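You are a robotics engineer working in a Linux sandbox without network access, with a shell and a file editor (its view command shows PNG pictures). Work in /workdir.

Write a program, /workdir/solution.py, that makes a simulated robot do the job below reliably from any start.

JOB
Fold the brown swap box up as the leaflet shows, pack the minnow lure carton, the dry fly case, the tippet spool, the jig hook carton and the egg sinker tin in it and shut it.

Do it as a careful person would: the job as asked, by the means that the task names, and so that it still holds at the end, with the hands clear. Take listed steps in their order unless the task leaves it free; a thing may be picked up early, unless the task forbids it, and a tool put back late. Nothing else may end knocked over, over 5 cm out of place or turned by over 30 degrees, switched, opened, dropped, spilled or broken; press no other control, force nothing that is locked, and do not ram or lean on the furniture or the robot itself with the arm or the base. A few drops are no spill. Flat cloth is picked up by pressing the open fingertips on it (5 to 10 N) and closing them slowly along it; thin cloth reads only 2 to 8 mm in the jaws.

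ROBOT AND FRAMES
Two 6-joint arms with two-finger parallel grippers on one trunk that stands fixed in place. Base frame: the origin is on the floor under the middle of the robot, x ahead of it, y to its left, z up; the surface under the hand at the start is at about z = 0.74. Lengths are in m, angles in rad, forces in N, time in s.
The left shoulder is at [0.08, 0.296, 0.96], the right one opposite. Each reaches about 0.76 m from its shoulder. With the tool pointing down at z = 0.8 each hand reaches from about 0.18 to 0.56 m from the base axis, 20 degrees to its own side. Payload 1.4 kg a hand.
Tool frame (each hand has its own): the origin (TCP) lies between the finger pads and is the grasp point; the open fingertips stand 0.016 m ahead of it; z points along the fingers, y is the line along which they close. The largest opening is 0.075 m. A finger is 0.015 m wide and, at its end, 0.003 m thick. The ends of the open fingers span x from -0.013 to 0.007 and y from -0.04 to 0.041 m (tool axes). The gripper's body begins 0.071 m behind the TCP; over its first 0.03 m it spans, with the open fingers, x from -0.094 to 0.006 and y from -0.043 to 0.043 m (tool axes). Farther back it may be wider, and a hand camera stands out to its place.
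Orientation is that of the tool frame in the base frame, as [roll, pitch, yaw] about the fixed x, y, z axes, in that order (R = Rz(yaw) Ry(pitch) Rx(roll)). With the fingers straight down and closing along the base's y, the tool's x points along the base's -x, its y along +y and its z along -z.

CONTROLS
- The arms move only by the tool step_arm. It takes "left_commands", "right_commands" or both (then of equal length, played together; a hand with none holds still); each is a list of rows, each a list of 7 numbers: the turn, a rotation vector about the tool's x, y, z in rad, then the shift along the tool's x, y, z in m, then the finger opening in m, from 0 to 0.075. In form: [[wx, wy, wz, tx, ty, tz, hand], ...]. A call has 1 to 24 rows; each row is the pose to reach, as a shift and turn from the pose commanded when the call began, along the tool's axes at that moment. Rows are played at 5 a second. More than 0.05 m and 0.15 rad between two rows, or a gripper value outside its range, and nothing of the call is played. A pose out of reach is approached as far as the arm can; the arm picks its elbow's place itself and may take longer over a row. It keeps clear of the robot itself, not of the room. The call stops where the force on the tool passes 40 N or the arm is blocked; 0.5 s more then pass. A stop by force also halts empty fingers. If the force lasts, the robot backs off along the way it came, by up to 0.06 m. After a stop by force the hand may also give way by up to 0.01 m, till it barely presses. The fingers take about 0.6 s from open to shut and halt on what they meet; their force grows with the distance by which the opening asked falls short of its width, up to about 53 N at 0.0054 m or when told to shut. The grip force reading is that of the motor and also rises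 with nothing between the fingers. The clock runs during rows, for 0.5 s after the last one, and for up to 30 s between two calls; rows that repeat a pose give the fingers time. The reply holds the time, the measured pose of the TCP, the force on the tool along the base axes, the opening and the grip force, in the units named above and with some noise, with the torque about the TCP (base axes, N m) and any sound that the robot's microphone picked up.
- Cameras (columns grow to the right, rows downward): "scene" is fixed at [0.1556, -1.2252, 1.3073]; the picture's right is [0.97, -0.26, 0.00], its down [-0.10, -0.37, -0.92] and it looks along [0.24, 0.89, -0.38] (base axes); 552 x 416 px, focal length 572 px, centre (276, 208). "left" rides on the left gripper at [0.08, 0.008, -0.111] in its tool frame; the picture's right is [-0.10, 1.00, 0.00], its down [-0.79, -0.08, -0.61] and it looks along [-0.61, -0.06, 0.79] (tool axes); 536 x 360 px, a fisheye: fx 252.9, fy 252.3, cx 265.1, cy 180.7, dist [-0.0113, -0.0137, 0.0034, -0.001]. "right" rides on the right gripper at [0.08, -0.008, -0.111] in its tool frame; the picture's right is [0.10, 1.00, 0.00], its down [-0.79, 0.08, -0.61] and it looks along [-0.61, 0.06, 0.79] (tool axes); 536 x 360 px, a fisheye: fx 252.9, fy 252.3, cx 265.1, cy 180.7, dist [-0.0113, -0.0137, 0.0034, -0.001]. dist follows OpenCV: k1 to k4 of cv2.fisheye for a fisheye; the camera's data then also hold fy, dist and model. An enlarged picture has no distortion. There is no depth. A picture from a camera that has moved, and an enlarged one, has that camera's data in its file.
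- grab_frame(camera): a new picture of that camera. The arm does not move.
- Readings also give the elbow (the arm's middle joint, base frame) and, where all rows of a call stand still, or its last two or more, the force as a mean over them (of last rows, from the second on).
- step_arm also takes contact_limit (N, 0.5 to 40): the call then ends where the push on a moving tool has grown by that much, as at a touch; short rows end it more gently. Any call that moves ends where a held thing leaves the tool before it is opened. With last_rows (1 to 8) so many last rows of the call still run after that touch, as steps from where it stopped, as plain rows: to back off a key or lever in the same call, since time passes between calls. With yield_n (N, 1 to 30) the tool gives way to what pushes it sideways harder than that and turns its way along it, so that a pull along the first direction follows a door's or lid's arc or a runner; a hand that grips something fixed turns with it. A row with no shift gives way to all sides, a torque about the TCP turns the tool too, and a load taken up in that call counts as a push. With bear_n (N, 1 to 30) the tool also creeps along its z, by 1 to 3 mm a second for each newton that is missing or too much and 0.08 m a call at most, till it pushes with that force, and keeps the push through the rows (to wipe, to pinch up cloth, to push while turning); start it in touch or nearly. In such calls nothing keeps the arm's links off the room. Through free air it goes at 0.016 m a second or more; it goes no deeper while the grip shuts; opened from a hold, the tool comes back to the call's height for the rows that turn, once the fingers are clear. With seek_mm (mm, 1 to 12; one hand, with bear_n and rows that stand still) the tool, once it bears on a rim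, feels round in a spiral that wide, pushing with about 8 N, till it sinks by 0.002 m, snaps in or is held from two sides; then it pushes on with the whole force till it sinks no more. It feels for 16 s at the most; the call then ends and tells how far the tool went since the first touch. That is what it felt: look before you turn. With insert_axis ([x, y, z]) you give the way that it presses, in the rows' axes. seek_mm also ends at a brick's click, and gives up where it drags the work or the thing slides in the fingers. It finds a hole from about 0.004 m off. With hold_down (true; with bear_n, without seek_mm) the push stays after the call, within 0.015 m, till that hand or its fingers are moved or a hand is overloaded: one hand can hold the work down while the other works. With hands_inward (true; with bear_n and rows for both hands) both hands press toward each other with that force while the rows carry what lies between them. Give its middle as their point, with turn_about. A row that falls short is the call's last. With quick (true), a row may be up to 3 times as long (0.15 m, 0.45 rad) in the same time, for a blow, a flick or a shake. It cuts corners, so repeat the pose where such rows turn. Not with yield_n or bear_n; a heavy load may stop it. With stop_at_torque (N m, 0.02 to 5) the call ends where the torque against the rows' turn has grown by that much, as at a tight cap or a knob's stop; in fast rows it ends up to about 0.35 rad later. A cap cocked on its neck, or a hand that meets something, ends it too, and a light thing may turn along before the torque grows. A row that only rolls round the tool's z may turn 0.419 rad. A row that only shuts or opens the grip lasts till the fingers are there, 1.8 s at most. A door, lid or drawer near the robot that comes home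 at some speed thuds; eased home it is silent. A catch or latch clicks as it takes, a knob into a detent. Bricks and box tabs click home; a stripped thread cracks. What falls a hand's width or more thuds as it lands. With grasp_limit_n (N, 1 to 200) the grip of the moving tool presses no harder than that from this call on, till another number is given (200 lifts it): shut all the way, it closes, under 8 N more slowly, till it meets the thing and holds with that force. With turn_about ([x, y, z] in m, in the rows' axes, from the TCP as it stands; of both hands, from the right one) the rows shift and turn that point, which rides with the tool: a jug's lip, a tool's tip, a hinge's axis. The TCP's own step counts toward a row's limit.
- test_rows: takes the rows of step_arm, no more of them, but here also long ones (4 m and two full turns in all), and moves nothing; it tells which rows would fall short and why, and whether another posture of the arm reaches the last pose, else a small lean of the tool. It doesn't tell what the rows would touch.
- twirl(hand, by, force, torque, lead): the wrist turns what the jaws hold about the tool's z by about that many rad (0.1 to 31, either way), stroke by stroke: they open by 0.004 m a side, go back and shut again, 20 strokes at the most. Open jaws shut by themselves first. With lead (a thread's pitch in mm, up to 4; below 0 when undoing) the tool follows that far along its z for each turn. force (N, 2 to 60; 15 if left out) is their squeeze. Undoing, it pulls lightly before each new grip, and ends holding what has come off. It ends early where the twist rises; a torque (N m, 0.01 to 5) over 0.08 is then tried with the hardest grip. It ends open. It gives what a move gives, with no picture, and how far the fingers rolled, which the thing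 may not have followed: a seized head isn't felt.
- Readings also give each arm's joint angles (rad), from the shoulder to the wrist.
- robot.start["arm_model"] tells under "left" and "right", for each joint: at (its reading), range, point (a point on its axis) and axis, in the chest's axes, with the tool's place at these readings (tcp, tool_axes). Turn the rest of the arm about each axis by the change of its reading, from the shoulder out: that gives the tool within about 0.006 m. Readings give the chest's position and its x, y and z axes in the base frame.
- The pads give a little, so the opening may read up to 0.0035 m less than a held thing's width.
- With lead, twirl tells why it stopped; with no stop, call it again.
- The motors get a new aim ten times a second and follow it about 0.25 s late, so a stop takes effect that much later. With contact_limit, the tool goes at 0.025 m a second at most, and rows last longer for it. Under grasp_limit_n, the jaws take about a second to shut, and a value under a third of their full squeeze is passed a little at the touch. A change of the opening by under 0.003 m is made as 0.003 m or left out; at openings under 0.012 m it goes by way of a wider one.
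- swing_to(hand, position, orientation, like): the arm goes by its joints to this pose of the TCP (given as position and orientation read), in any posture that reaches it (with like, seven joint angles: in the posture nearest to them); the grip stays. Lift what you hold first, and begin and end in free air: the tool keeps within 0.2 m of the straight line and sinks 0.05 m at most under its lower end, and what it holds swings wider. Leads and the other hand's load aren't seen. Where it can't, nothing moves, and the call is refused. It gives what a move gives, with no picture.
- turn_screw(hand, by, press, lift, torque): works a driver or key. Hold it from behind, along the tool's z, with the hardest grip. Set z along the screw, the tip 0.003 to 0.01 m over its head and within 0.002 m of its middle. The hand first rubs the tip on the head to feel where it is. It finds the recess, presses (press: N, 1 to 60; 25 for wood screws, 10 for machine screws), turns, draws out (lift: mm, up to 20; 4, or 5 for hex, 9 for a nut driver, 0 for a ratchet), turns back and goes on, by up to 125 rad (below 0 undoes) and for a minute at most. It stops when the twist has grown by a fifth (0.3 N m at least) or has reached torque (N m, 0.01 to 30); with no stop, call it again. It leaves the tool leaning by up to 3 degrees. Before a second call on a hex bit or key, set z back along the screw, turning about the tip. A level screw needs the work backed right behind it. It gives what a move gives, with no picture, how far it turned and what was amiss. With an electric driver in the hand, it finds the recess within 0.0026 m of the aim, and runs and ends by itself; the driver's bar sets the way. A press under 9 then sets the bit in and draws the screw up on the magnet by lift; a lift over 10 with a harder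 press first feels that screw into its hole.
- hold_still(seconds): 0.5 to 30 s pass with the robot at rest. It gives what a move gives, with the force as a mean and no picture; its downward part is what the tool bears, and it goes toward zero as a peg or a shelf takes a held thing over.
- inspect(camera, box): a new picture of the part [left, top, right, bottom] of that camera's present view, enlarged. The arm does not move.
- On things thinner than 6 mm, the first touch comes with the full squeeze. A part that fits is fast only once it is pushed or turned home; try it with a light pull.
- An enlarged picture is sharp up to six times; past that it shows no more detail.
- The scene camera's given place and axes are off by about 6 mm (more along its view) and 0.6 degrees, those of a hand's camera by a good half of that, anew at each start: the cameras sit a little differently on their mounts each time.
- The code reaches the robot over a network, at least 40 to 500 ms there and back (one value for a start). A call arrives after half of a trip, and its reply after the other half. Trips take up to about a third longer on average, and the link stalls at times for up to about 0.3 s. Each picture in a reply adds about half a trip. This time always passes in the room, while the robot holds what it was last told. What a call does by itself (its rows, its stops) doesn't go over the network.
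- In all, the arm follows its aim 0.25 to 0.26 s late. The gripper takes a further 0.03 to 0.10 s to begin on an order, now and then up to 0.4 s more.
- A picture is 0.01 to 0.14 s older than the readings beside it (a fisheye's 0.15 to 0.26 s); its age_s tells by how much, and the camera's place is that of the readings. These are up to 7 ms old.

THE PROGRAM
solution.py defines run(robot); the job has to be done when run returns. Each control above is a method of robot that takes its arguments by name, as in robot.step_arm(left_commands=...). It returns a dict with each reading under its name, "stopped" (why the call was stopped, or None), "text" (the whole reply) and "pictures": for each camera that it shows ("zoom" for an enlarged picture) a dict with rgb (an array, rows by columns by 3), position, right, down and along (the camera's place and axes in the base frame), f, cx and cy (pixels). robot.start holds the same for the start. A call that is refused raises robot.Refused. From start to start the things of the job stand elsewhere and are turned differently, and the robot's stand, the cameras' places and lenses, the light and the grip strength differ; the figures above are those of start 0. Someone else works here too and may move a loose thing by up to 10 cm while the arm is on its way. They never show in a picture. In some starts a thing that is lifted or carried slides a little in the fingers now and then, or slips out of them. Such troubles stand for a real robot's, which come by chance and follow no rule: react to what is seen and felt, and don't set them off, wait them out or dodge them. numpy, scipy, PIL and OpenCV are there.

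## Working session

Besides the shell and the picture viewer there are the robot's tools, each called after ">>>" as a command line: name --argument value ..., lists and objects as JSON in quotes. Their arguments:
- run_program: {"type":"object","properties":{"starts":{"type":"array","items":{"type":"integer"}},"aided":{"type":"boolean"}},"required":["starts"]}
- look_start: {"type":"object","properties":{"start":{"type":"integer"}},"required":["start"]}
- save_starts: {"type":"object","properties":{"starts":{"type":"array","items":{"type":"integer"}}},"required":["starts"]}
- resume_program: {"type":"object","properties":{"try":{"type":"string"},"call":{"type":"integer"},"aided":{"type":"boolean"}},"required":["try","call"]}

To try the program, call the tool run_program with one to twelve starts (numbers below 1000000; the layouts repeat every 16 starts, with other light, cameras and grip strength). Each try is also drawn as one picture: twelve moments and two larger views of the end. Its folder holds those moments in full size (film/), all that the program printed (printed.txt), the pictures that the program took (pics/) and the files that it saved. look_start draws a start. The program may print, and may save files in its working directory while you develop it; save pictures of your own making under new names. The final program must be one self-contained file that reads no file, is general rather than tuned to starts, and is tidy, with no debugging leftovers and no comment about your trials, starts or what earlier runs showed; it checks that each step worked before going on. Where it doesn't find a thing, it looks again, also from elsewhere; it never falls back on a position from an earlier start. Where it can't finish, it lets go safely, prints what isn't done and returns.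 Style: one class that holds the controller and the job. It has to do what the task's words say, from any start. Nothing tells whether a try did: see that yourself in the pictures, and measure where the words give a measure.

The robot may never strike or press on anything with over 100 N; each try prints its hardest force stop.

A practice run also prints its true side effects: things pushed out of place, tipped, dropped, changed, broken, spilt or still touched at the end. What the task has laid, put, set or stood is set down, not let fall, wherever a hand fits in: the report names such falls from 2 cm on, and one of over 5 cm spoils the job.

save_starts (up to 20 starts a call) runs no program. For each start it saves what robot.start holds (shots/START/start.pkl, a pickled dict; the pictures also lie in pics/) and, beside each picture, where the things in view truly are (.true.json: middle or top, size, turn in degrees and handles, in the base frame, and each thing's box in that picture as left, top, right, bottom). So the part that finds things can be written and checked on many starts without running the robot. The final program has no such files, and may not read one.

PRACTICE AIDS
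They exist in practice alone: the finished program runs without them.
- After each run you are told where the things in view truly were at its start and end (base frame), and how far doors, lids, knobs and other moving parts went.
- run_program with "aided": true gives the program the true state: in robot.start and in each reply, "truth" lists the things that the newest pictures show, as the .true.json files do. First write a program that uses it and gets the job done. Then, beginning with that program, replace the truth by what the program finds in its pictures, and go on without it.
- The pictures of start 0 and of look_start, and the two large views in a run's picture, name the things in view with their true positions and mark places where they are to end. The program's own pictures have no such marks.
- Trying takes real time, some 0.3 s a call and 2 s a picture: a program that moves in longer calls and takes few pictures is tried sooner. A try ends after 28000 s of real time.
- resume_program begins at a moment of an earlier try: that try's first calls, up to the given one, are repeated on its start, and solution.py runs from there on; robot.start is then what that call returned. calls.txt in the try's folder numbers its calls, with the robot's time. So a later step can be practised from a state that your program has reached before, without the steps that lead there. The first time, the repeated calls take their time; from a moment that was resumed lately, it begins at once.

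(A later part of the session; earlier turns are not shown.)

```bash
cd /workdir && cat src/a_geo.py
```

```text
"""Fold a flat mailer blank into a box, pack five goods into it and shut it."""
import math
from types import SimpleNamespace

import cv2
import numpy as np
from scipy import ndimage
from scipy.spatial.transform import Rotation

HANDS = ("left", "right")
JOINTS = [0, 1, 3, 4, 5, 6]
TABLE = 0.74
CARD = 0.003
TIP = 0.016
OPEN = 0.075
DOWN = np.diag([-1.0, 1.0, -1.0])
UP = np.array([0.0, 0.0, 1.0])
STIFFNESS = np.array([80.0, 80.0, 80.0, 10.0, 10.0, 10.0])


def vec(*v):
    return np.array(v, float)


def unit(v):
    return v / (np.linalg.norm(v, axis=-1, keepdims=True) + 1e-12)


def rot(v):
    return cv2.Rodrigues(np.asarray(v, float))[0]


def unrot(R):
    return Rotation.from_matrix(R).as_rotvec()


def rx(deg):
    return rot((math.radians(deg), 0, 0))


def ry(deg):
    return rot((0, math.radians(deg), 0))


def rz(deg):
    return rot((0, 0, math.radians(deg)))


def sin(deg):
    return math.sin(math.radians(deg))


def cos(deg):
    return math.cos(math.radians(deg))


def pose(p=None, R=None, gap=None, force=(0, 0, 0), finger=0, at=(0, 0, 0)):
    """A place for the middle between the fingertips, or for one of them, and the force to push with there."""
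    return SimpleNamespace(p=p, R=R, gap=gap, force=np.asarray(force, float), finger=finger, at=np.asarray(at, float))


def axes(z, y):
    """Tool axes with the fingers along z, closing as nearly along y as they can."""
    z = unit(np.asarray(z, float))
    y = unit(y - z * (z @ y))
    return np.c_[np.cross(y, z), y, z]


def lean(heading, tilt, roll=0):
    """Tool axes: fingers down, rolled about the vertical, then tipped so that they point toward a heading."""
    return rz(heading) @ ry(-tilt) @ rz(roll - heading) @ DOWN


def squared(M):
    """The rotation nearest to a matrix of rounded axes."""
    u, _, vt = np.linalg.svd(np.asarray(M, float))
    return u @ vt


def project(pic, Q):
    """Pixels of points that are given in the camera's own axes."""
    f, fy = pic["f"], pic.get("fy", pic["f"])
    if pic.get("model") == "fisheye":
        r = np.hypot(Q[..., 0], Q[..., 1]) + 1e-12
        th = np.arctan2(r, Q[..., 2])
        k, t2 = pic["dist"], np.minimum(th, 1.5) ** 2
        s = th * (1 + t2 * (k[0] + t2 * (k[1] + t2 * (k[2] + t2 * k[3])))) / r
    else:
        s = 1 / np.maximum(Q[..., 2], 1e-4)
    return np.stack([pic["cx"] + f * Q[..., 0] * s, pic["cy"] + fy * Q[..., 1] * s], -1)


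def sample(image, uv):
    """Bilinear values of a float image at an n x m x 2 array of pixels."""
    uv = uv.astype(np.float32)
    return cv2.remap(image, uv[..., 0], uv[..., 1], cv2.INTER_LINEAR, borderMode=cv2.BORDER_REPLICATE)


def blank_panels():
    """The blank lying flat, in the box frame: +y is the front wall, -y the lid, N and F the near and far side."""
    panels = {}

    def add(name, parent, pivot, axis, outline):
        panels[name] = SimpleNamespace(parent=parent, pivot=vec(*pivot, 1.5) / 1000, axis=vec(*axis),
                                       outline=np.array(outline, float) / 1000)

    def both(*half):
        return list(half) + [(-x, y) for x, y in half[::-1]]

    add("base", None, (0, 0), (1, 0, 0), both((101.5, -81.5), (101.5, -79), (101.5, 78), (101.5, 81.5)))
    add("front", "base", (0, 81.5), (1, 0, 0), both((101.5, 81.5), (102.5, 88), (102.5, 124.3), (98.7, 124.3)))
    add("top", "front", (0, 124.3), (1, 0, 0), both((98.7, 124.3), (98.7, 131.2)))
    add("inner", "top", (0, 131.2), (1, 0, 0),
        both((98.7, 131.2), (95.8, 173), (73, 173), (71, 176), (41, 176), (39, 173)))
    add("back", "base", (0, -81.5), (-1, 0, 0), both((97.3, -125), (101.5, -125), (101.5, -81.5)))
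    add("lid", "back", (0, -125), (-1, 0, 0),
        both((91.8, -278.5), (97.3, -278.5), (97.3, -270), (97.3, -130), (97.3, -125)))
    add("flap", "lid", (0, -278.5), (-1, 0, 0), both((80.7, -311.6), (91.8, -278.5)))
    for s, k in ((1, "F"), (-1, "N")):
        def own(*points):
            return [(s * x, y) for x, y in points][::s]

        add("side" + k, "base", (s * 101.5, 0), (0, -s, 0),
            own((101.5, -79), (104.8, -79), (142.6, -79), (144.5, -79), (144.5, 78), (142.6, 78), (104.8, 78),
                (101.5, 78)))
        add("fear" + k, "side" + k, (s * 124, 78), (1, 0, 0),
            own((104.8, 78), (142.6, 78), (142.6, 114.7), (132.5, 134.7), (104.8, 134.7)))
        add("bear" + k, "side" + k, (s * 124, -79), (-1, 0, 0),
            own((104.8, -128.3), (132.5, -128.3), (142.6, -108.3), (142.6, -79), (104.8, -79)))
        add("wing" + k, "lid", (s * 97.3, -200), (0, -s, 0),
            own((97.3, -270), (132, -257), (132, -168.5), (125, -154.5), (117.3, -143.5), (108.7, -134.2),
                (97.3, -130)))
    return panels


PANELS = blank_panels()
NAMES = list(PANELS)


def panel_frames(angles):
    """Turn and shift of each panel from flat to folded, for crease angles (rad) in the order of NAMES."""
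    frames = {"base": (np.eye(3), np.zeros(3))}
    for name, angle in zip(NAMES[1:], angles[1:]):
        panel = PANELS[name]
        R, t = frames[panel.parent]
        r = rot(panel.axis * angle)
        frames[name] = (R @ r, t + R @ (panel.pivot - r @ panel.pivot))
    return frames


def rim_samples():
    """Points along every panel's outline, with the outward direction, the panel, and the crease there (0: cut edge)."""
    edges = {tuple(np.r_[a, b].round(4)): i for i, panel in enumerate(PANELS.values())
             for a, b in zip(panel.outline, np.roll(panel.outline, -1, 0))}
    rows = []
    for (x0, y0, x1, y1), i in edges.items():
        length, twin = math.hypot(x1 - x0, y1 - y0), edges.get((x1, y1, x0, y0))
        if length > 0.008:
            for t in np.linspace(0.003, length - 0.003, max(2, int(length / 0.005))) / length:
                rows.append(([x0 + (x1 - x0) * t, y0 + (y1 - y0) * t, CARD / 2], [(y1 - y0) / length, (x0 - x1) / length, 0],
                             i, 0 if twin is None else max(i, twin)))
    return SimpleNamespace(**dict(zip(("point", "outward", "panel", "crease"), map(np.array, zip(*rows)))))


def panel_map():
    """The number of the panel at each half millimetre of the flat blank."""
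    labels = np.full((800, 1400), -1, np.int16)
    for i, panel in enumerate(PANELS.values()):
        cv2.fillPoly(labels, [np.round(panel.outline[:, ::-1] * 2000 + (700, 400)).astype(np.int32)], i)
    return labels


def ancestry():
    """Which creases move which panel."""
    table = np.zeros((len(NAMES), len(NAMES)))
    for i, name in enumerate(NAMES[1:], 1):
        table[i] = table[NAMES.index(PANELS[name].parent)]
        table[i, i] = 1
    return table


RIM, PANEL_MAP, ANCESTRY = rim_samples(), panel_map(), ancestry()


def cast(turns, shifts, eye, targets):
    """How far along the rays to some targets (1 at the target) each panel is met first; infinite where it isn't."""
    start = np.einsum("pji,pj->pi", turns, eye - shifts)[:, None]
    way = (targets - eye) @ turns
    first = np.full(way.shape[:2], np.inf)
    for level in (0.0002, CARD / 2, CARD - 0.0002):
        t = (level - start[..., 2]) / np.where(np.abs(way[..., 2]) < 1e-9, 1e-9, way[..., 2])
        cell = np.clip((start[..., :2] + t[..., None] * way[..., :2]) * 2000 + (400.5, 700.5), 0, (799, 1399)).astype(int)
        met = (PANEL_MAP[cell[..., 0], cell[..., 1]] == np.arange(len(turns))[:, None]) & (t > 0)
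        first = np.where(met, np.minimum(first, t), first)
    return first


def finger_parts(gap):
    """Convex pieces of the gripper in the tool frame, as corner points."""
    cuts = [(0.016, -0.006, 0.0025), (-0.012, -0.03, 0.0074), (-0.033, -0.05, 0.016), (-0.052, -0.08, 0.024),
            (-0.068, -0.094, 0.024)]
    parts = [np.array([[x, s * (gap / 2 + y), z] for z, x0, t in pair for x in (x0, 0.006) for y in (0, t)])
             for s in (1, -1) for pair in zip(cuts, cuts[1:])]
    return parts + [np.array([[x, y, z] for x in (-0.094, 0.008) for y in (-0.043, 0.043) for z in (-0.064, -0.1)])]


def fingertip(depth):
    """Corners of the end of the shut fingers, from the middle of their tips back to a depth, in tool axes."""
    thick = 0.003 + 0.17 * depth
    return np.array([[x, s * y, z] for x, y, z in ((.006, .003, 0), (-.006, .003, 0), (.006, thick, -depth),
                                                   (-.006 - .8 * depth, thick, -depth)) for s in (1, -1)])


def finger_outline(gap):
    """Points, tangents and outward directions of the open fingers' silhouette as the hand camera sees it."""
    rows = []
    for s in (1, -1):
        for z in (13, 10, 6, 2, -2, -6, -10, -16, -22, -28, -34, -40):
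            slope = 0.178 if z > -12 else 0.418
            rows.append(([6, s * (gap * 500 + 7.4 - slope * (z + 12)), z], [0, -s * slope, 1], [0, s, 0]))
        for z, inset in ((14, .49), (10, .45), (6, .38), (2, .34), (-3, .51), (-8, .74), (-14, 1.08), (-20, 1.56)):
            x = np.interp(z, [-33, -13, 16], [-50, -30, -6])
            rows.append(([x, s * (gap * 500 + inset), z], [0.85, 0, 1], [0, -s, 0]))
        rows += [([5, s * (gap * 500 + 1), 15.75], [0, 1, 0], [0, 0, 1])] * 3
    return [np.array(part, float) / 1000 for part in zip(*rows)]


def arm_balls(arm, q, gap):
    """Centres and radii of balls that cover the gripper, the wrist and the forearm."""
    p, R, points, _ = forward(arm, q)
    half = gap / 2
    hand = [(x, s * (half + y), z, r) for s in (1, -1) for x, y, z, r in (
        (0, .002, .012, .006), (-.008, .003, -.004, .013), (-.002, .007, -.03, .011), (-.028, .007, -.03, .016),
        (-.008, .011, -.052, .016), (-.04, .011, -.052, .016), (-.07, .011, -.058, .016))]
    hand += [(x, y, -.083, .023) for x in (-.075, -.044, -.01) for y in (-.028, 0, .028)]
    hand += [(-.044, 0, z, .036) for z in (-.125, -.16, -.195)] + [(.01, 0, -.125, .02), (.05, 0, -.13, .02), (.09, 0, -.125, .03)]
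    hand = np.array(hand)
    links = [points[i] + (points[i + 1] - points[i]) * t for i, n in ((2, 6), (3, 2), (4, 1)) for t in np.arange(1, n + 1) / n]
    return np.r_[p + hand[:, :3] @ R.T, links], np.r_[hand[:, 3], [0.042] * len(links)]


def camera_mount(hand):
    s = 1 if hand == "left" else -1
    z, x = vec(-0.6088, -0.0598 * s, 0.791), vec(-0.0976 * s, 0.9952, 0)
    return vec(0.081, 0.0083 * s, -0.1107), squared(np.c_[x, np.cross(z, x), z])


def forward(arm, q):
    """TCP, tool axes, and a point and the axis of each joint."""
    R, t, points, axes = np.eye(3), np.zeros(3), np.empty((6, 3)), np.empty((6, 3))
    for i in range(6):
        points[i], axes[i] = R @ arm.points[i] + t, R @ arm.axes[i]
        R = R @ rot(arm.axes[i] * (q[i] - arm.at[i]))
        t = points[i] - R @ arm.points[i]
    return R @ arm.tcp + t, R @ arm.tool, points, axes


def inverse(arm, p, R, q):
    """Joint angles near q for a pose, and by how much they miss it."""
    for _ in range(60):
        here, turn, points, axes = forward(arm, q)
        miss = np.r_[p - here, 0.2 * cv2.Rodrigues(R @ turn.T)[0].ravel()]
        if np.linalg.norm(miss) < 2e-5:
            break
        J = np.r_[np.cross(axes, here - points).T, 0.2 * axes.T]
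        dq = np.linalg.solve(J.T @ J + 2e-5 * np.eye(6), J.T @ miss)
        step = np.clip(q + dq * min(1, 0.4 / (np.abs(dq).max() + 1e-9)), arm.low, arm.high) - q
        q = q + step
        if np.abs(step).max() < 1e-6:
            break
    return q, float(np.linalg.norm(miss))


def error_terms(arm, q, slack):
    """How the true joint angles depend on the unknown offsets, sag and backlash of an arm."""
    p, R, points, axes = forward(arm, q)
    masses = vec(1.1, 0.7, 0.45, 0.4, 0.65)
    centres = np.array([(points[1] + points[2]) / 2, (points[2] + points[3]) / 2, points[4], points[5],
                        p + R @ vec(-0.04, 0, -0.1)])
    load = vec(0, *(9.81 * np.cross(UP, axes[j]) @ (masses[j - 1:] @ (centres[j - 1:] - points[j]))
                    for j in range(1, 5)), 0)
    return np.c_[np.eye(6), np.diag(load)[:, 1:5], np.diag(np.tanh(load / 0.1))[:, 3:5], np.diag(slack)]


# Layout of the estimated state: the box's shift and turn, its creases, the scene camera, and for each arm
# its joint errors, the shift of its foot and the turn and shift of its camera.
BOX, FOLDS, SCENE = slice(0, 6), slice(6, 21), slice(21, 27)
ARM = {hand: SimpleNamespace(joints=slice(i, i + 18), foot=slice(i + 18, i + 21), mount=slice(i + 21, i + 27))
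       for hand, i in zip(HANDS, (27, 54))}
STATES = 81
```

```bash
cd /workdir && cat src/b_core.py
```

```text
class Failed(Exception):
    """A step of the job could not be done."""


class BoxPacker:
    """Estimates the arms' errors and the state of the box from pictures, and does the job."""

    def __init__(self, robot):
        self.robot = robot
        self.arms = {}
        chest = vec(*robot.start["chest position"])
        for hand in HANDS:
            model = robot.start["arm_model"][hand]
            limits = np.array(model["range"])[JOINTS]
            self.arms[hand] = SimpleNamespace(
                at=np.array(model["at"])[JOINTS], low=limits[:, 0] + 0.04, high=limits[:, 1] - 0.04,
                points=np.array(model["point"])[JOINTS] + chest, axes=unit(np.array(model["axis"])[JOINTS]),
                tcp=np.array(model["tcp"]) + chest, tool=squared(np.array(model["tool_axes"]).T),
                drag=vec(0.004, 0.013, 0.009, 0.009, 0.010, 0.007), way=np.zeros(6), grip=OPEN, wrench=np.zeros(6))
        self.take_readings(robot.start)
        for hand, arm in self.arms.items():
            arm.sent = arm.read
            arm.q_sent = arm.q.copy()
            arm.q_aim = arm.q.copy()
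        self.x = np.zeros(STATES)
        spread = np.zeros(STATES)
        spread[BOX] = 0.02, 0.02, 0.002, 1e-4, 1e-4, 0.05
        spread[FOLDS] = 1e-4
        spread[SCENE] = 0.012, 0.012, 0.012, 0.008, 0.008, 0.008
        for part in ARM.values():
            spread[part.joints] = np.radians([1, 1.8, 1.8, 1.8, 1.5, 1.5, .15, .2, .4, .4, .3, .3, .2, .1, .1, .1, .1, .1])
            spread[part.foot] = 0.002
            spread[part.mount] = 0.005, 0.005, 0.005, 0.0035, 0.0035, 0.0035
        self.P = np.diag(spread ** 2)
        self.x[2] = TABLE

    # ------------------------------------------------------------------ readings and frames

    def take_readings(self, reply):
        for hand, arm in self.arms.items():
            arm.read = (vec(*reply[hand + "_position"]), Rotation.from_euler("xyz", reply[hand + "_orientation"]).as_matrix())
            arm.q = np.array(reply[hand + "_joint angles"])[JOINTS]
            arm.gap = reply[hand + "_finger_gap"]
            arm.force = vec(*reply[hand + "_ft_force"])

    def true_joints(self, hand, q, slack):
        return q + error_terms(self.arms[hand], q, slack) @ self.x[ARM[hand].joints]

    def slack(self, hand):
        arm = self.arms[hand]
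        return np.tanh((arm.q_sent - arm.q) / 0.003)

    def tool(self, hand, q=None):
        """Where the middle between the fingertips truly is, and the tool's axes."""
        arm = self.arms[hand]
        p, R, _, _ = forward(arm, self.true_joints(hand, arm.q if q is None else q, self.slack(hand)))
        return p + self.x[ARM[hand].foot] + TIP * R[:, 2], R

    def finger(self, hand, finger):
        """Where the inner edge of one fingertip truly is."""
        p, R = self.tool(hand)
        return p + finger * self.arms[hand].gap / 2 * R[:, 1]

    def box_frame(self):
        return self.x[0:3].copy(), rot(self.x[3:6])

    def world(self, point, R=None):
        """A point, or a pose, of the box frame in the base frame."""
        origin, turn = self.box_frame()
        p = origin + np.asarray(point, float) @ turn.T
        return p if R is None else (p, turn @ R)

    def local(self, point):
        origin, turn = self.box_frame()
        return (np.asarray(point, float) - origin) @ turn

    def angle(self, name):
        return math.degrees(self.x[FOLDS][NAMES.index(name)])

    def expect(self, name, degrees, spread):
        """Replace what is known about a crease."""
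        i = FOLDS.start + NAMES.index(name)
        self.x[i] = math.radians(degrees)
        self.P[i, :] = self.P[:, i] = 0
        self.P[i, i] = math.radians(spread) ** 2

    def loosen(self, shift, degrees):
        """Allow for the box having slid."""
        self.P[[0, 1, 5], [0, 1, 5]] += vec(shift, shift, math.radians(degrees)) ** 2

    # ------------------------------------------------------------------ motion

    def solve(self, hand, tip, R, seed):
        """The joint readings at which the fingertips truly are at a pose, and by how much they miss it."""
        arm = self.arms[hand]
        error = self.true_joints(hand, seed, np.zeros(6)) - seed
        p = tip - TIP * R[:, 2] - self.x[ARM[hand].foot]
        q, miss = inverse(arm, p, R, seed + error)
        if np.abs(q - error - seed).max() > 0.05:
            error = self.true_joints(hand, q - error, np.zeros(6)) - (q - error)
        return np.clip(q - error, arm.low, arm.high), miss

    def aimed(self, hand):
        """Where the middle between the fingertips was last sent, and the tool's axes."""
        arm = self.arms[hand]
        p, R, _, _ = forward(arm, self.true_joints(hand, arm.q_aim, np.zeros(6)))
        return p + self.x[ARM[hand].foot] + TIP * R[:, 2], R

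    def line(self, hand, poses, step):
        """Rows (joint angles, opening, joint torques) along straight lines through poses."""
        arm = self.arms[hand]
        q, grip, wrench = arm.q_aim, arm.grip, arm.wrench
        p0, R0 = self.aimed(hand)
        rows = []
        for pose in poses:
            R, gap = R0 if pose.R is None else pose.R, grip if pose.gap is None else pose.gap
            lever = R @ (pose.at + vec(0, pose.finger * gap / 2, 0))
            p = p0 if pose.p is None else pose.p - lever
            push = np.r_[pose.force, np.cross(lever, pose.force)]
            turn = unrot(R0.T @ R)
            n = max(1, math.ceil(max(np.linalg.norm(p - p0) / step, np.linalg.norm(turn) / min(0.09, 12 * step),
                                     np.linalg.norm((push - wrench)[:3]) / 4) - 0.01))
            for t in np.arange(1, n + 1) / n:
                tip = p0 + (p - p0) * t
                q, miss = self.solve(hand, tip, R0 @ rot(turn * t), q)
                if miss > 0.004:
                    raise Failed("the %s hand does not reach %s" % (hand, np.round(p, 3)))
                _, _, points, axes = forward(arm, q)
                torques = np.c_[np.cross(axes, tip - points), axes] @ (wrench + (push - wrench) * t)
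                rows.append((q, grip + (gap - grip) * t, torques))
            p0, R0, grip, wrench = p, R, gap, push
        arm.planned = wrench
        return rows

    def play(self, plans, **options):
        """Run rows, leading each joint by its friction and by the torque asked of it. Tells whether they all ran."""
        leads = {}
        for hand, rows in plans.items():
            arm, leads[hand] = self.arms[hand], []
            last = arm.q_aim if arm.wrench.any() else arm.q
            for q, grip, torques in rows:
                moving = np.abs(q - last) > 0.0015
                arm.way = np.where(moving, np.sign(q - last), arm.way)
                last = np.where(moving, q, last)
                lash = self.x[ARM[hand].joints][12:] * arm.way
                leads[hand].append((q - lash + arm.way * arm.drag + torques / STIFFNESS, grip))
            arm.q_aim, arm.wrench = rows[-1][0], arm.planned
        return self.send(leads, **options)

    def send(self, plans, **options):
        """Send rows of commanded joint angles as they are."""
        poses = {hand: [(*self.arms[hand].sent, self.arms[hand].q_sent, self.arms[hand].grip)] for hand in plans}
        for i in range(max(map(len, plans.values()))):
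            steps, parts = {}, 1
            for hand, rows in plans.items():
                (p0, R0, q0, _), (q, grip) = poses[hand][-1], rows[min(i, len(rows) - 1)]
                p, R = forward(self.arms[hand], q)[:2]
                parts = max(parts, math.ceil(max(np.linalg.norm(p - p0) / 0.045, np.linalg.norm(unrot(R0.T @ R)) / 0.13)))
                steps[hand] = q0, q, grip
            for hand, (q0, q1, grip) in steps.items():
                poses[hand] += [(*forward(self.arms[hand], q)[:2], q, grip) for q in np.linspace(q0, q1, parts + 1)[1:]]
        poses = {hand: rows[1:] for hand, rows in poses.items()}
        count = max(map(len, poses.values()))
        for first in range(0, count, 24):
            commands = {}
            for hand, rows in poses.items():
                p0, R0 = self.arms[hand].sent
                commands[hand + "_commands"] = [
                    [*map(float, unrot(R0.T @ R)), *map(float, (p - p0) @ R0), float(np.clip(grip, 0, OPEN))]
                    for p, R, _, grip in rows[first:first + 24]]
            reply = self.robot.step_arm(**commands, **options)
            self.take_readings(reply)
            self.note(reply)
            for hand, rows in poses.items():
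                arm = self.arms[hand]
                p, R, arm.q_sent, arm.grip = rows[first:first + 24][-1]
                arm.sent = (p, R)
                if reply["stopped"]:
                    arm.sent, arm.q_sent, arm.q_aim, arm.wrench = arm.read, arm.q.copy(), arm.q.copy(), np.zeros(6)
            if reply["stopped"]:
                return False
        return True

    def note(self, reply):
        pass

    def move(self, hand, *poses, step=0.025, **options):
        return self.play({hand: self.line(hand, poses, step)}, **options)

    def miss(self, hand):
        """How far the fingertips are from where they were sent."""
        return self.tool(hand)[0] - self.aimed(hand)[0]

    def settle(self, hand, within=0.001):
        """In free air, trim the command joint by joint till the hand is where it was sent."""
        arm = self.arms[hand]
        for attempt in range(5):
            lead = arm.q_sent - arm.q
            if attempt == 0:
                trailing = lead * arm.way > 0.3 * arm.drag
                arm.drag = np.where(trailing, 0.8 * arm.drag + 0.2 * np.minimum(np.abs(lead), 2 * arm.drag), arm.drag)
            if np.linalg.norm(self.miss(hand)) < within:
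                break
            short = arm.q_aim - self.x[ARM[hand].joints][12:] * self.slack(hand) - arm.q
            onward = short * lead > 0
            trim = np.where(onward, arm.q_sent + short, arm.q + short + np.sign(short) * 0.85 * arm.drag)
            off = np.abs(short) > 0.0012
            arm.way = np.where(off, np.sign(short), arm.way)
            self.send({hand: [(np.where(off, trim, arm.q_sent), arm.grip)]})

    def reach(self, hand, *poses, step=0.025, within=0.001):
        self.move(hand, *poses, step=step)
        self.settle(hand, within)

    # ------------------------------------------------------------------ pictures

    def shoot(self, hand):
        arm = self.arms[hand]
        self.send({hand: [(arm.q_sent, arm.grip)]})
        return self.view(hand, self.robot.grab_frame(camera=hand)["pictures"][hand])

    def view(self, camera, pic):
        """A picture with all that is needed to place its camera."""
        view = SimpleNamespace(camera=camera, pic=pic, rgb=pic["rgb"].astype(np.float32), wobble=np.zeros(6))
        view.hidden = np.zeros(pic["rgb"].shape[:2], np.uint8)
        balls = [arm_balls(arm, self.true_joints(hand, arm.q, np.zeros(6)), arm.gap)
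                 for hand, arm in self.arms.items() if hand != camera]
        view.balls, view.radii = (np.concatenate(part) for part in zip(*balls))
        if camera in HANDS:
            arm = self.arms[camera]
            view.q, view.gap, view.terms = arm.q, arm.gap, error_terms(arm, arm.q, self.slack(camera))
            p, R = self.mount(camera)
            for part in finger_parts(arm.gap):
                dense = (part[:, None, None] + (part[None, :, None] - part[:, None, None]) * vec(0, .33, .66)[:, None]).reshape(-1, 3)
                cv2.fillConvexPoly(view.hidden, cv2.convexHull(project(pic, (dense - p) @ R).astype(np.int32)), 1)
            margin = 9 if self.P[ARM[camera].mount, ARM[camera].mount][4, 4] < 0.001 ** 2 else 25
            view.hidden = cv2.dilate(view.hidden, np.ones((margin, margin), np.uint8))
            rows, columns = np.indices(view.hidden.shape)
            view.hidden[np.hypot(columns - pic["cx"], rows - pic["cy"]) > 250] = 1
        view.hidden[:3], view.hidden[-3:], view.hidden[:, :3], view.hidden[:, -3:] = 1, 1, 1, 1
        return view

    def mount(self, hand):
        p, R = camera_mount(hand)
        error = self.x[ARM[hand].mount]
        return p + error[3:], rot(error[:3]) @ R

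    def camera(self, view):
        """Place and axes of a picture's camera, and how its turn and shift depend on the state and the wobble."""
        J = np.zeros((6, STATES + 6))
        if view.camera == "scene":
            pic = view.pic
            J[:, SCENE] = np.eye(6)
            axes = squared(np.c_[pic["right"], pic["down"], pic["along"]])
            return vec(*pic["position"]) + self.x[SCENE][3:], rot(self.x[SCENE][:3]) @ axes, J
        part = ARM[view.camera]
        p, R, points, axes = forward(self.arms[view.camera], view.q + view.terms @ self.x[part.joints])
        offset, turn = self.mount(view.camera)
        eye = p + R @ offset
        J[:, part.joints] = np.r_[axes.T, np.cross(axes, eye - points).T] @ view.terms
        J[3:, part.foot] = np.eye(3)
        J[:, part.mount] = np.kron(np.eye(2), R)
        J[:, STATES:] = np.eye(6)
        return eye + self.x[part.foot] + view.wobble[3:], rot(view.wobble[:3]) @ R @ turn, J

    def unhidden(self, view, uv):
        height, width = view.hidden.shape
        return view.hidden[np.clip(uv[..., 1], 0, height - 1).astype(int), np.clip(uv[..., 0], 0, width - 1).astype(int)] == 0

    def normals(self, pic, Q, tangent, outward):
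        """Pixels of edge points, the edges' outward normals there, and the pixels gained along them per metre."""
        uv = project(pic, Q)
        slopes = np.stack([(project(pic, Q + 1e-5 * e) - uv) / 1e-5 for e in np.eye(3)], -1)
        along = unit(np.einsum("nij,nj->ni", slopes, tangent))
        n = np.c_[along[:, 1], -along[:, 0]]
        gain = np.einsum("ni,nij->nj", n, slopes)
        side = np.where((gain * outward).sum(1) < 0, -1.0, 1.0)[:, None]
        return uv, n * side, gain * side

    def steepest(self, image, uv, n, reach, blur):
        """Where an image falls most steeply along normals, and how steeply."""
        d = np.arange(-math.ceil(reach) - 3, math.ceil(reach) + 3.01, 0.5)
        fall = -2 * ndimage.gaussian_filter1d(sample(image, uv[:, None] + n[:, None] * d[:, None]), 2 * blur, axis=1, order=1)
        k = np.where(np.abs(d) <= reach + 0.25, fall, -1e9).argmax(1)
        a, b, c = (fall[np.arange(len(k)), k + i] for i in (-1, 0, 1))
        peak = (b >= a) & (b >= c)
        return d[k] + 0.25 * np.clip((a - c) / np.minimum(a - 2 * b + c, -1e-9), -1, 1), np.where(peak, b, 0)

    def fit(self, view, measure, schedule):
        """Update the state from one picture; measure(view, reach) gives Jacobian, residuals and their spread."""
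        prior = np.r_[self.x, np.zeros(6)]
        information = np.zeros((STATES + 6,) * 2)
        information[:STATES, :STATES] = np.linalg.inv(self.P)
        information[STATES:, STATES:] = np.diag(1 / vec(.002, .002, .002, .0005, .0005, .0005) ** 2)
        for reach in schedule:
            J, r, spread = measure(view, reach)
            state, step = np.r_[self.x, view.wobble], np.zeros(STATES + 6)
            for _ in range(6):
                w = 1 / (spread ** 2 + (r - J @ step) ** 2 * (spread / max(0.5, reach / 4)) ** 2)
                H = information + J.T @ (J * w[:, None])
                step = np.linalg.solve(H, J.T @ (w * r) + information @ (prior - state))
            self.x, view.wobble = (state + step)[:STATES], (state + step)[STATES:]
        self.P = np.linalg.inv(H)[:STATES, :STATES]
        return r - J @ step

    def finger_edges(self, view, reach):
        p, R = self.mount(view.camera)
        points, tangents, outward = finger_outline(view.gap)
        uv, n, gain = self.normals(view.pic, (points - p) @ R, tangents @ R, outward @ R)
        offset, strength = self.steepest(-view.rgb[..., 0], uv, n, reach, max(0.75, reach / 8))
        J = np.zeros((len(uv), STATES + 6))
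        gain = gain @ R.T
        J[:, ARM[view.camera].mount] = np.c_[np.cross(gain, points - p), -gain]
        good = strength > 12 / max(1, reach / 6)
        return J[good], offset[good], np.full(good.sum(), 1.0)

    def placed_panels(self):
        """Turn and shift of every panel from the flat blank to the base frame."""
        origin, turn = self.box_frame()
        frames = panel_frames(self.x[FOLDS]).values()
        return np.array([turn @ R for R, _ in frames]), np.array([origin + turn @ t for _, t in frames])

    def in_sight(self, view, eye, points):
        """Which points the arms don't hide."""
        way = points - eye
        far = np.linalg.norm(way, axis=1)
        along = (way / far[:, None]) @ (view.balls - eye).T
        aside = ((view.balls - eye) ** 2).sum(1) - along ** 2
        return ~((aside < (view.radii + 0.004) ** 2) & (along > 0) & (along < far[:, None] + view.radii)).any(1)

    def edge_profiles(self, view, reach, panels=None):
        """For the edges of the faces that a camera sees: how much each place across them looks like that edge."""
        eye, axes, twist = self.camera(view)
        turns, shifts = self.placed_panels()
        bend = self.x[FOLDS][RIM.crease]
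        pick = (RIM.crease == 0) | (np.abs(bend) > 0.7)
        if panels is not None:
            pick &= panels[RIM.panel]
        panel, cut, bend = RIM.panel[pick], RIM.crease[pick] == 0, bend[pick]
        middle = np.einsum("nij,nj->ni", turns[panel], RIM.point[pick]) + shifts[panel]
        outward = np.einsum("nij,nj->ni", turns[panel], RIM.outward[pick])
        facing = (unit(eye - middle) * turns[panel, :, 2]).sum(1)
        normal = turns[panel, :, 2] * np.sign(facing)[:, None]
        mitre = -CARD / 2 * np.tan(bend / 2) * np.where(facing > 0, 1, -0.4)
        points = middle + CARD / 2 * normal + mitre[:, None] * outward
        uv, n, gain = self.normals(view.pic, (points - eye) @ axes, np.cross(outward, normal) @ axes, outward @ axes)
        keep = (np.abs(facing) > 0.12) & self.unhidden(view, uv) & self.in_sight(view, eye, points)
        keep[keep] = cast(turns, shifts, eye, (points - 0.002 * outward)[keep]).min(0) > 0.995
        panel, cut, points, outward, normal, uv, n, gain = (a[keep] for a in (panel, cut, points, outward, normal, uv, n, gain))
        gain = gain @ axes.T
        width = np.where(cut, -CARD * (gain * normal).sum(1), 0)
        behind = cast(turns, shifts, eye, points + 0.006 * outward - CARD * normal * (width > 0)[:, None]).min(0)
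        on_table = cut & np.isinf(behind) & (points[:, 2] < self.x[2] + 0.007) & (normal[:, 2] > 0.9)
        margin = 4 + math.ceil(max(width.max(initial=0), 0))
        d = np.arange(-math.ceil(reach) - 4, math.ceil(reach) + margin + 0.01, 0.5)
        side = np.c_[n[:, 1], -n[:, 0]] * np.clip(0.002 * np.linalg.norm(gain, axis=1), 1, 4)[:, None]
        colour = sum(sample(view.rgb, (uv + k * side)[:, None] + n[:, None] * d[:, None]) for k in (-1, -.5, 0, .5, 1)) / 5 \
            if len(uv) else np.zeros((0, len(d), 3))
        slope = 2 * ndimage.gaussian_filter1d(colour, 2 * max(0.65, reach / 8), axis=1, order=1)
        fall, steep = -slope[..., 0], np.linalg.norm(slope, axis=2) / 1.6
        inside = np.roll(colour, 4, 1)
        brown = np.clip(((inside[..., 0] - inside[..., 1:].max(2)) / (inside.sum(2) + 30) + 0.02) / 0.03, 0.1, 1)
        later = np.minimum(np.arange(len(d)) + np.round(2 * np.maximum(width, 0)).astype(int)[:, None], len(d) - 1)
        second = np.where(np.isinf(behind)[:, None], 0.4 * np.take_along_axis(steep, later, 1), -np.take_along_axis(fall, later, 1))
        score = brown * np.where(on_table[:, None], fall, np.where(width[:, None] > 1.2, fall + second, steep))
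        J = np.c_[np.cross(gain, points - eye), -gain] @ twist
        J[:, BOX] = np.c_[gain, np.cross(points - self.x[:3], gain)]
        pivots = np.einsum("pij,pj->pi", turns, [p.pivot for p in PANELS.values()]) + shifts
        hinges = np.einsum("pij,pj->pi", turns, [p.axis for p in PANELS.values()])
        J[:, FOLDS] = ANCESTRY[panel] * np.einsum("npi,ni->np", np.cross(hinges, points[:, None] - pivots), gain)
        spread = np.where(on_table, 0.8, np.hypot(1.2, 0.0012 * np.linalg.norm(gain, axis=1)) * np.where(cut, 1, 1.5))
        use = ~(cut & (np.abs(behind - 1) < 0.04) & (normal[:, 2] > 0.9) & (points[:, 2] < self.x[2] + 0.007))
        return SimpleNamespace(d=d, score=np.where(np.abs(d) <= reach + 0.75, score, 0)[use], J=J[use], spread=spread[use],
                               uv=uv[use], n=n[use], panel=panel[use])

    def box_edges(self, view, reach):
        edges = view.edges = self.edge_profiles(view, reach)
        k = np.where(np.abs(edges.d) <= reach + 0.25, edges.score, -1e9).argmax(1)
        a, b, c = (edges.score[np.arange(len(k)), k + i] for i in (-1, 0, 1))
        offset = edges.d[k] + 0.25 * np.clip((a - c) / np.minimum(a - 2 * b + c, -1e-9), -1, 1)
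        view.good = good = (b >= a) & (b >= c) & (b > 5 / max(1, reach / 6))
        return edges.J[good], offset[good], edges.spread[good]

    def top_view(self, view, xs, ys, z):
        """A picture laid onto a level plane, and which of it is seen."""
        eye, axes, _ = self.camera(view)
        grid = np.stack([*np.meshgrid(xs, ys, indexing="ij"), np.full((len(xs), len(ys)), z)], -1)
        uv = project(view.pic, (grid - eye) @ axes)
        return sample(view.rgb, uv), self.unhidden(view, uv)

    def find_blank(self, views):
        """Rough place of the flat blank: where its shape best covers card colour and leaves other colours around."""
        cell = 0.005
        xs, ys = np.arange(-0.1, 1.1, cell), np.arange(-1.0, 0.8, cell)
        evidence = np.zeros((len(xs), len(ys)), np.float32)
        for view in views:
            top, seen = self.top_view(view, xs, ys, TABLE + CARD)
            red, green, blue = np.moveaxis(top, 2, 0)
            warm = np.clip((red - blue) / (top.sum(2) + 30), -0.1, 0.1) + 2 * np.clip((red - green) / (top.sum(2) + 30), -0.1, 0)
            warm += 0.05 * np.log(red + 20)
            evidence += seen * np.clip((warm - np.median(warm[seen])) / 0.08, -1.5, 1)
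        best = (-np.inf,)
        for yaw in range(-30, 31, 3):
            shape = np.zeros((141, 141), np.uint8)
            for panel in PANELS.values():
                cv2.fillPoly(shape, [np.round((panel.outline @ rz(yaw)[:2, :2].T)[:, ::-1] / cell + 70).astype(np.int32)], 1)
            rim = cv2.dilate(shape, np.ones((9, 9), np.uint8)) - shape
            inside = shape - 0.7 * cv2.erode(shape, np.ones((11, 11), np.uint8))
            score = cv2.matchTemplate(evidence, (inside / inside.sum() - rim / rim.sum()).astype(np.float32), cv2.TM_CCORR)
            i, j = np.unravel_index(score.argmax(), score.shape)
            best = max(best, (score[i, j], xs[i + 70], ys[j + 70], yaw))
        self.x[[0, 1, 5]] = best[1], best[2], math.radians(best[3])
        return best[0]

    def scan(self, view, name):
        """Turn a crease whose angle is in doubt to where its panels' edges agree best with a picture."""
        i = NAMES.index(name)
        k = FOLDS.start + i
        expected, spread, best = self.x[k], math.sqrt(self.P[k, k]), (0.0, self.x[k])
        for self.x[k] in expected + np.arange(-2.5 * spread, 2.5 * spread, 0.04):
            edges = self.edge_profiles(view, 3, ANCESTRY[:, i] > 0)
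            match = np.clip(edges.score.max(1, initial=0) / 12, 0, 1).sum() - 0.35 * len(edges.uv)
            best = max(best, (match - ((self.x[k] - expected) / spread) ** 2, self.x[k]))
        self.x[k] = best[1]

    def fit_box(self, view, least=0.5):
        """Fit the box in a picture; keep the result only if enough of its edges agree. Tells their share."""
        x, P = self.x.copy(), self.P.copy()
        for name, variance in zip(NAMES, np.diag(P)[FOLDS]):
            if variance > math.radians(4) ** 2:
                self.scan(view, name)
        J = self.edge_profiles(view, 1).J[:, :STATES]
        share = 0.0
        if len(J) >= 30:
            J[:, FOLDS] = 0
            doubt = np.sqrt(np.einsum("ni,ij,nj->n", J, P, J)).mean()
            residuals = self.fit(view, self.box_edges, [r for r in (24, 14, 8) if r < 4 * doubt + 5] + [4, 2.5, 2.5])
            share = (np.abs(residuals) < view.edges.spread[view.good]).sum() / max(len(view.good), 1)
        if share < least:
            self.x, self.P = x, P
        return share
```

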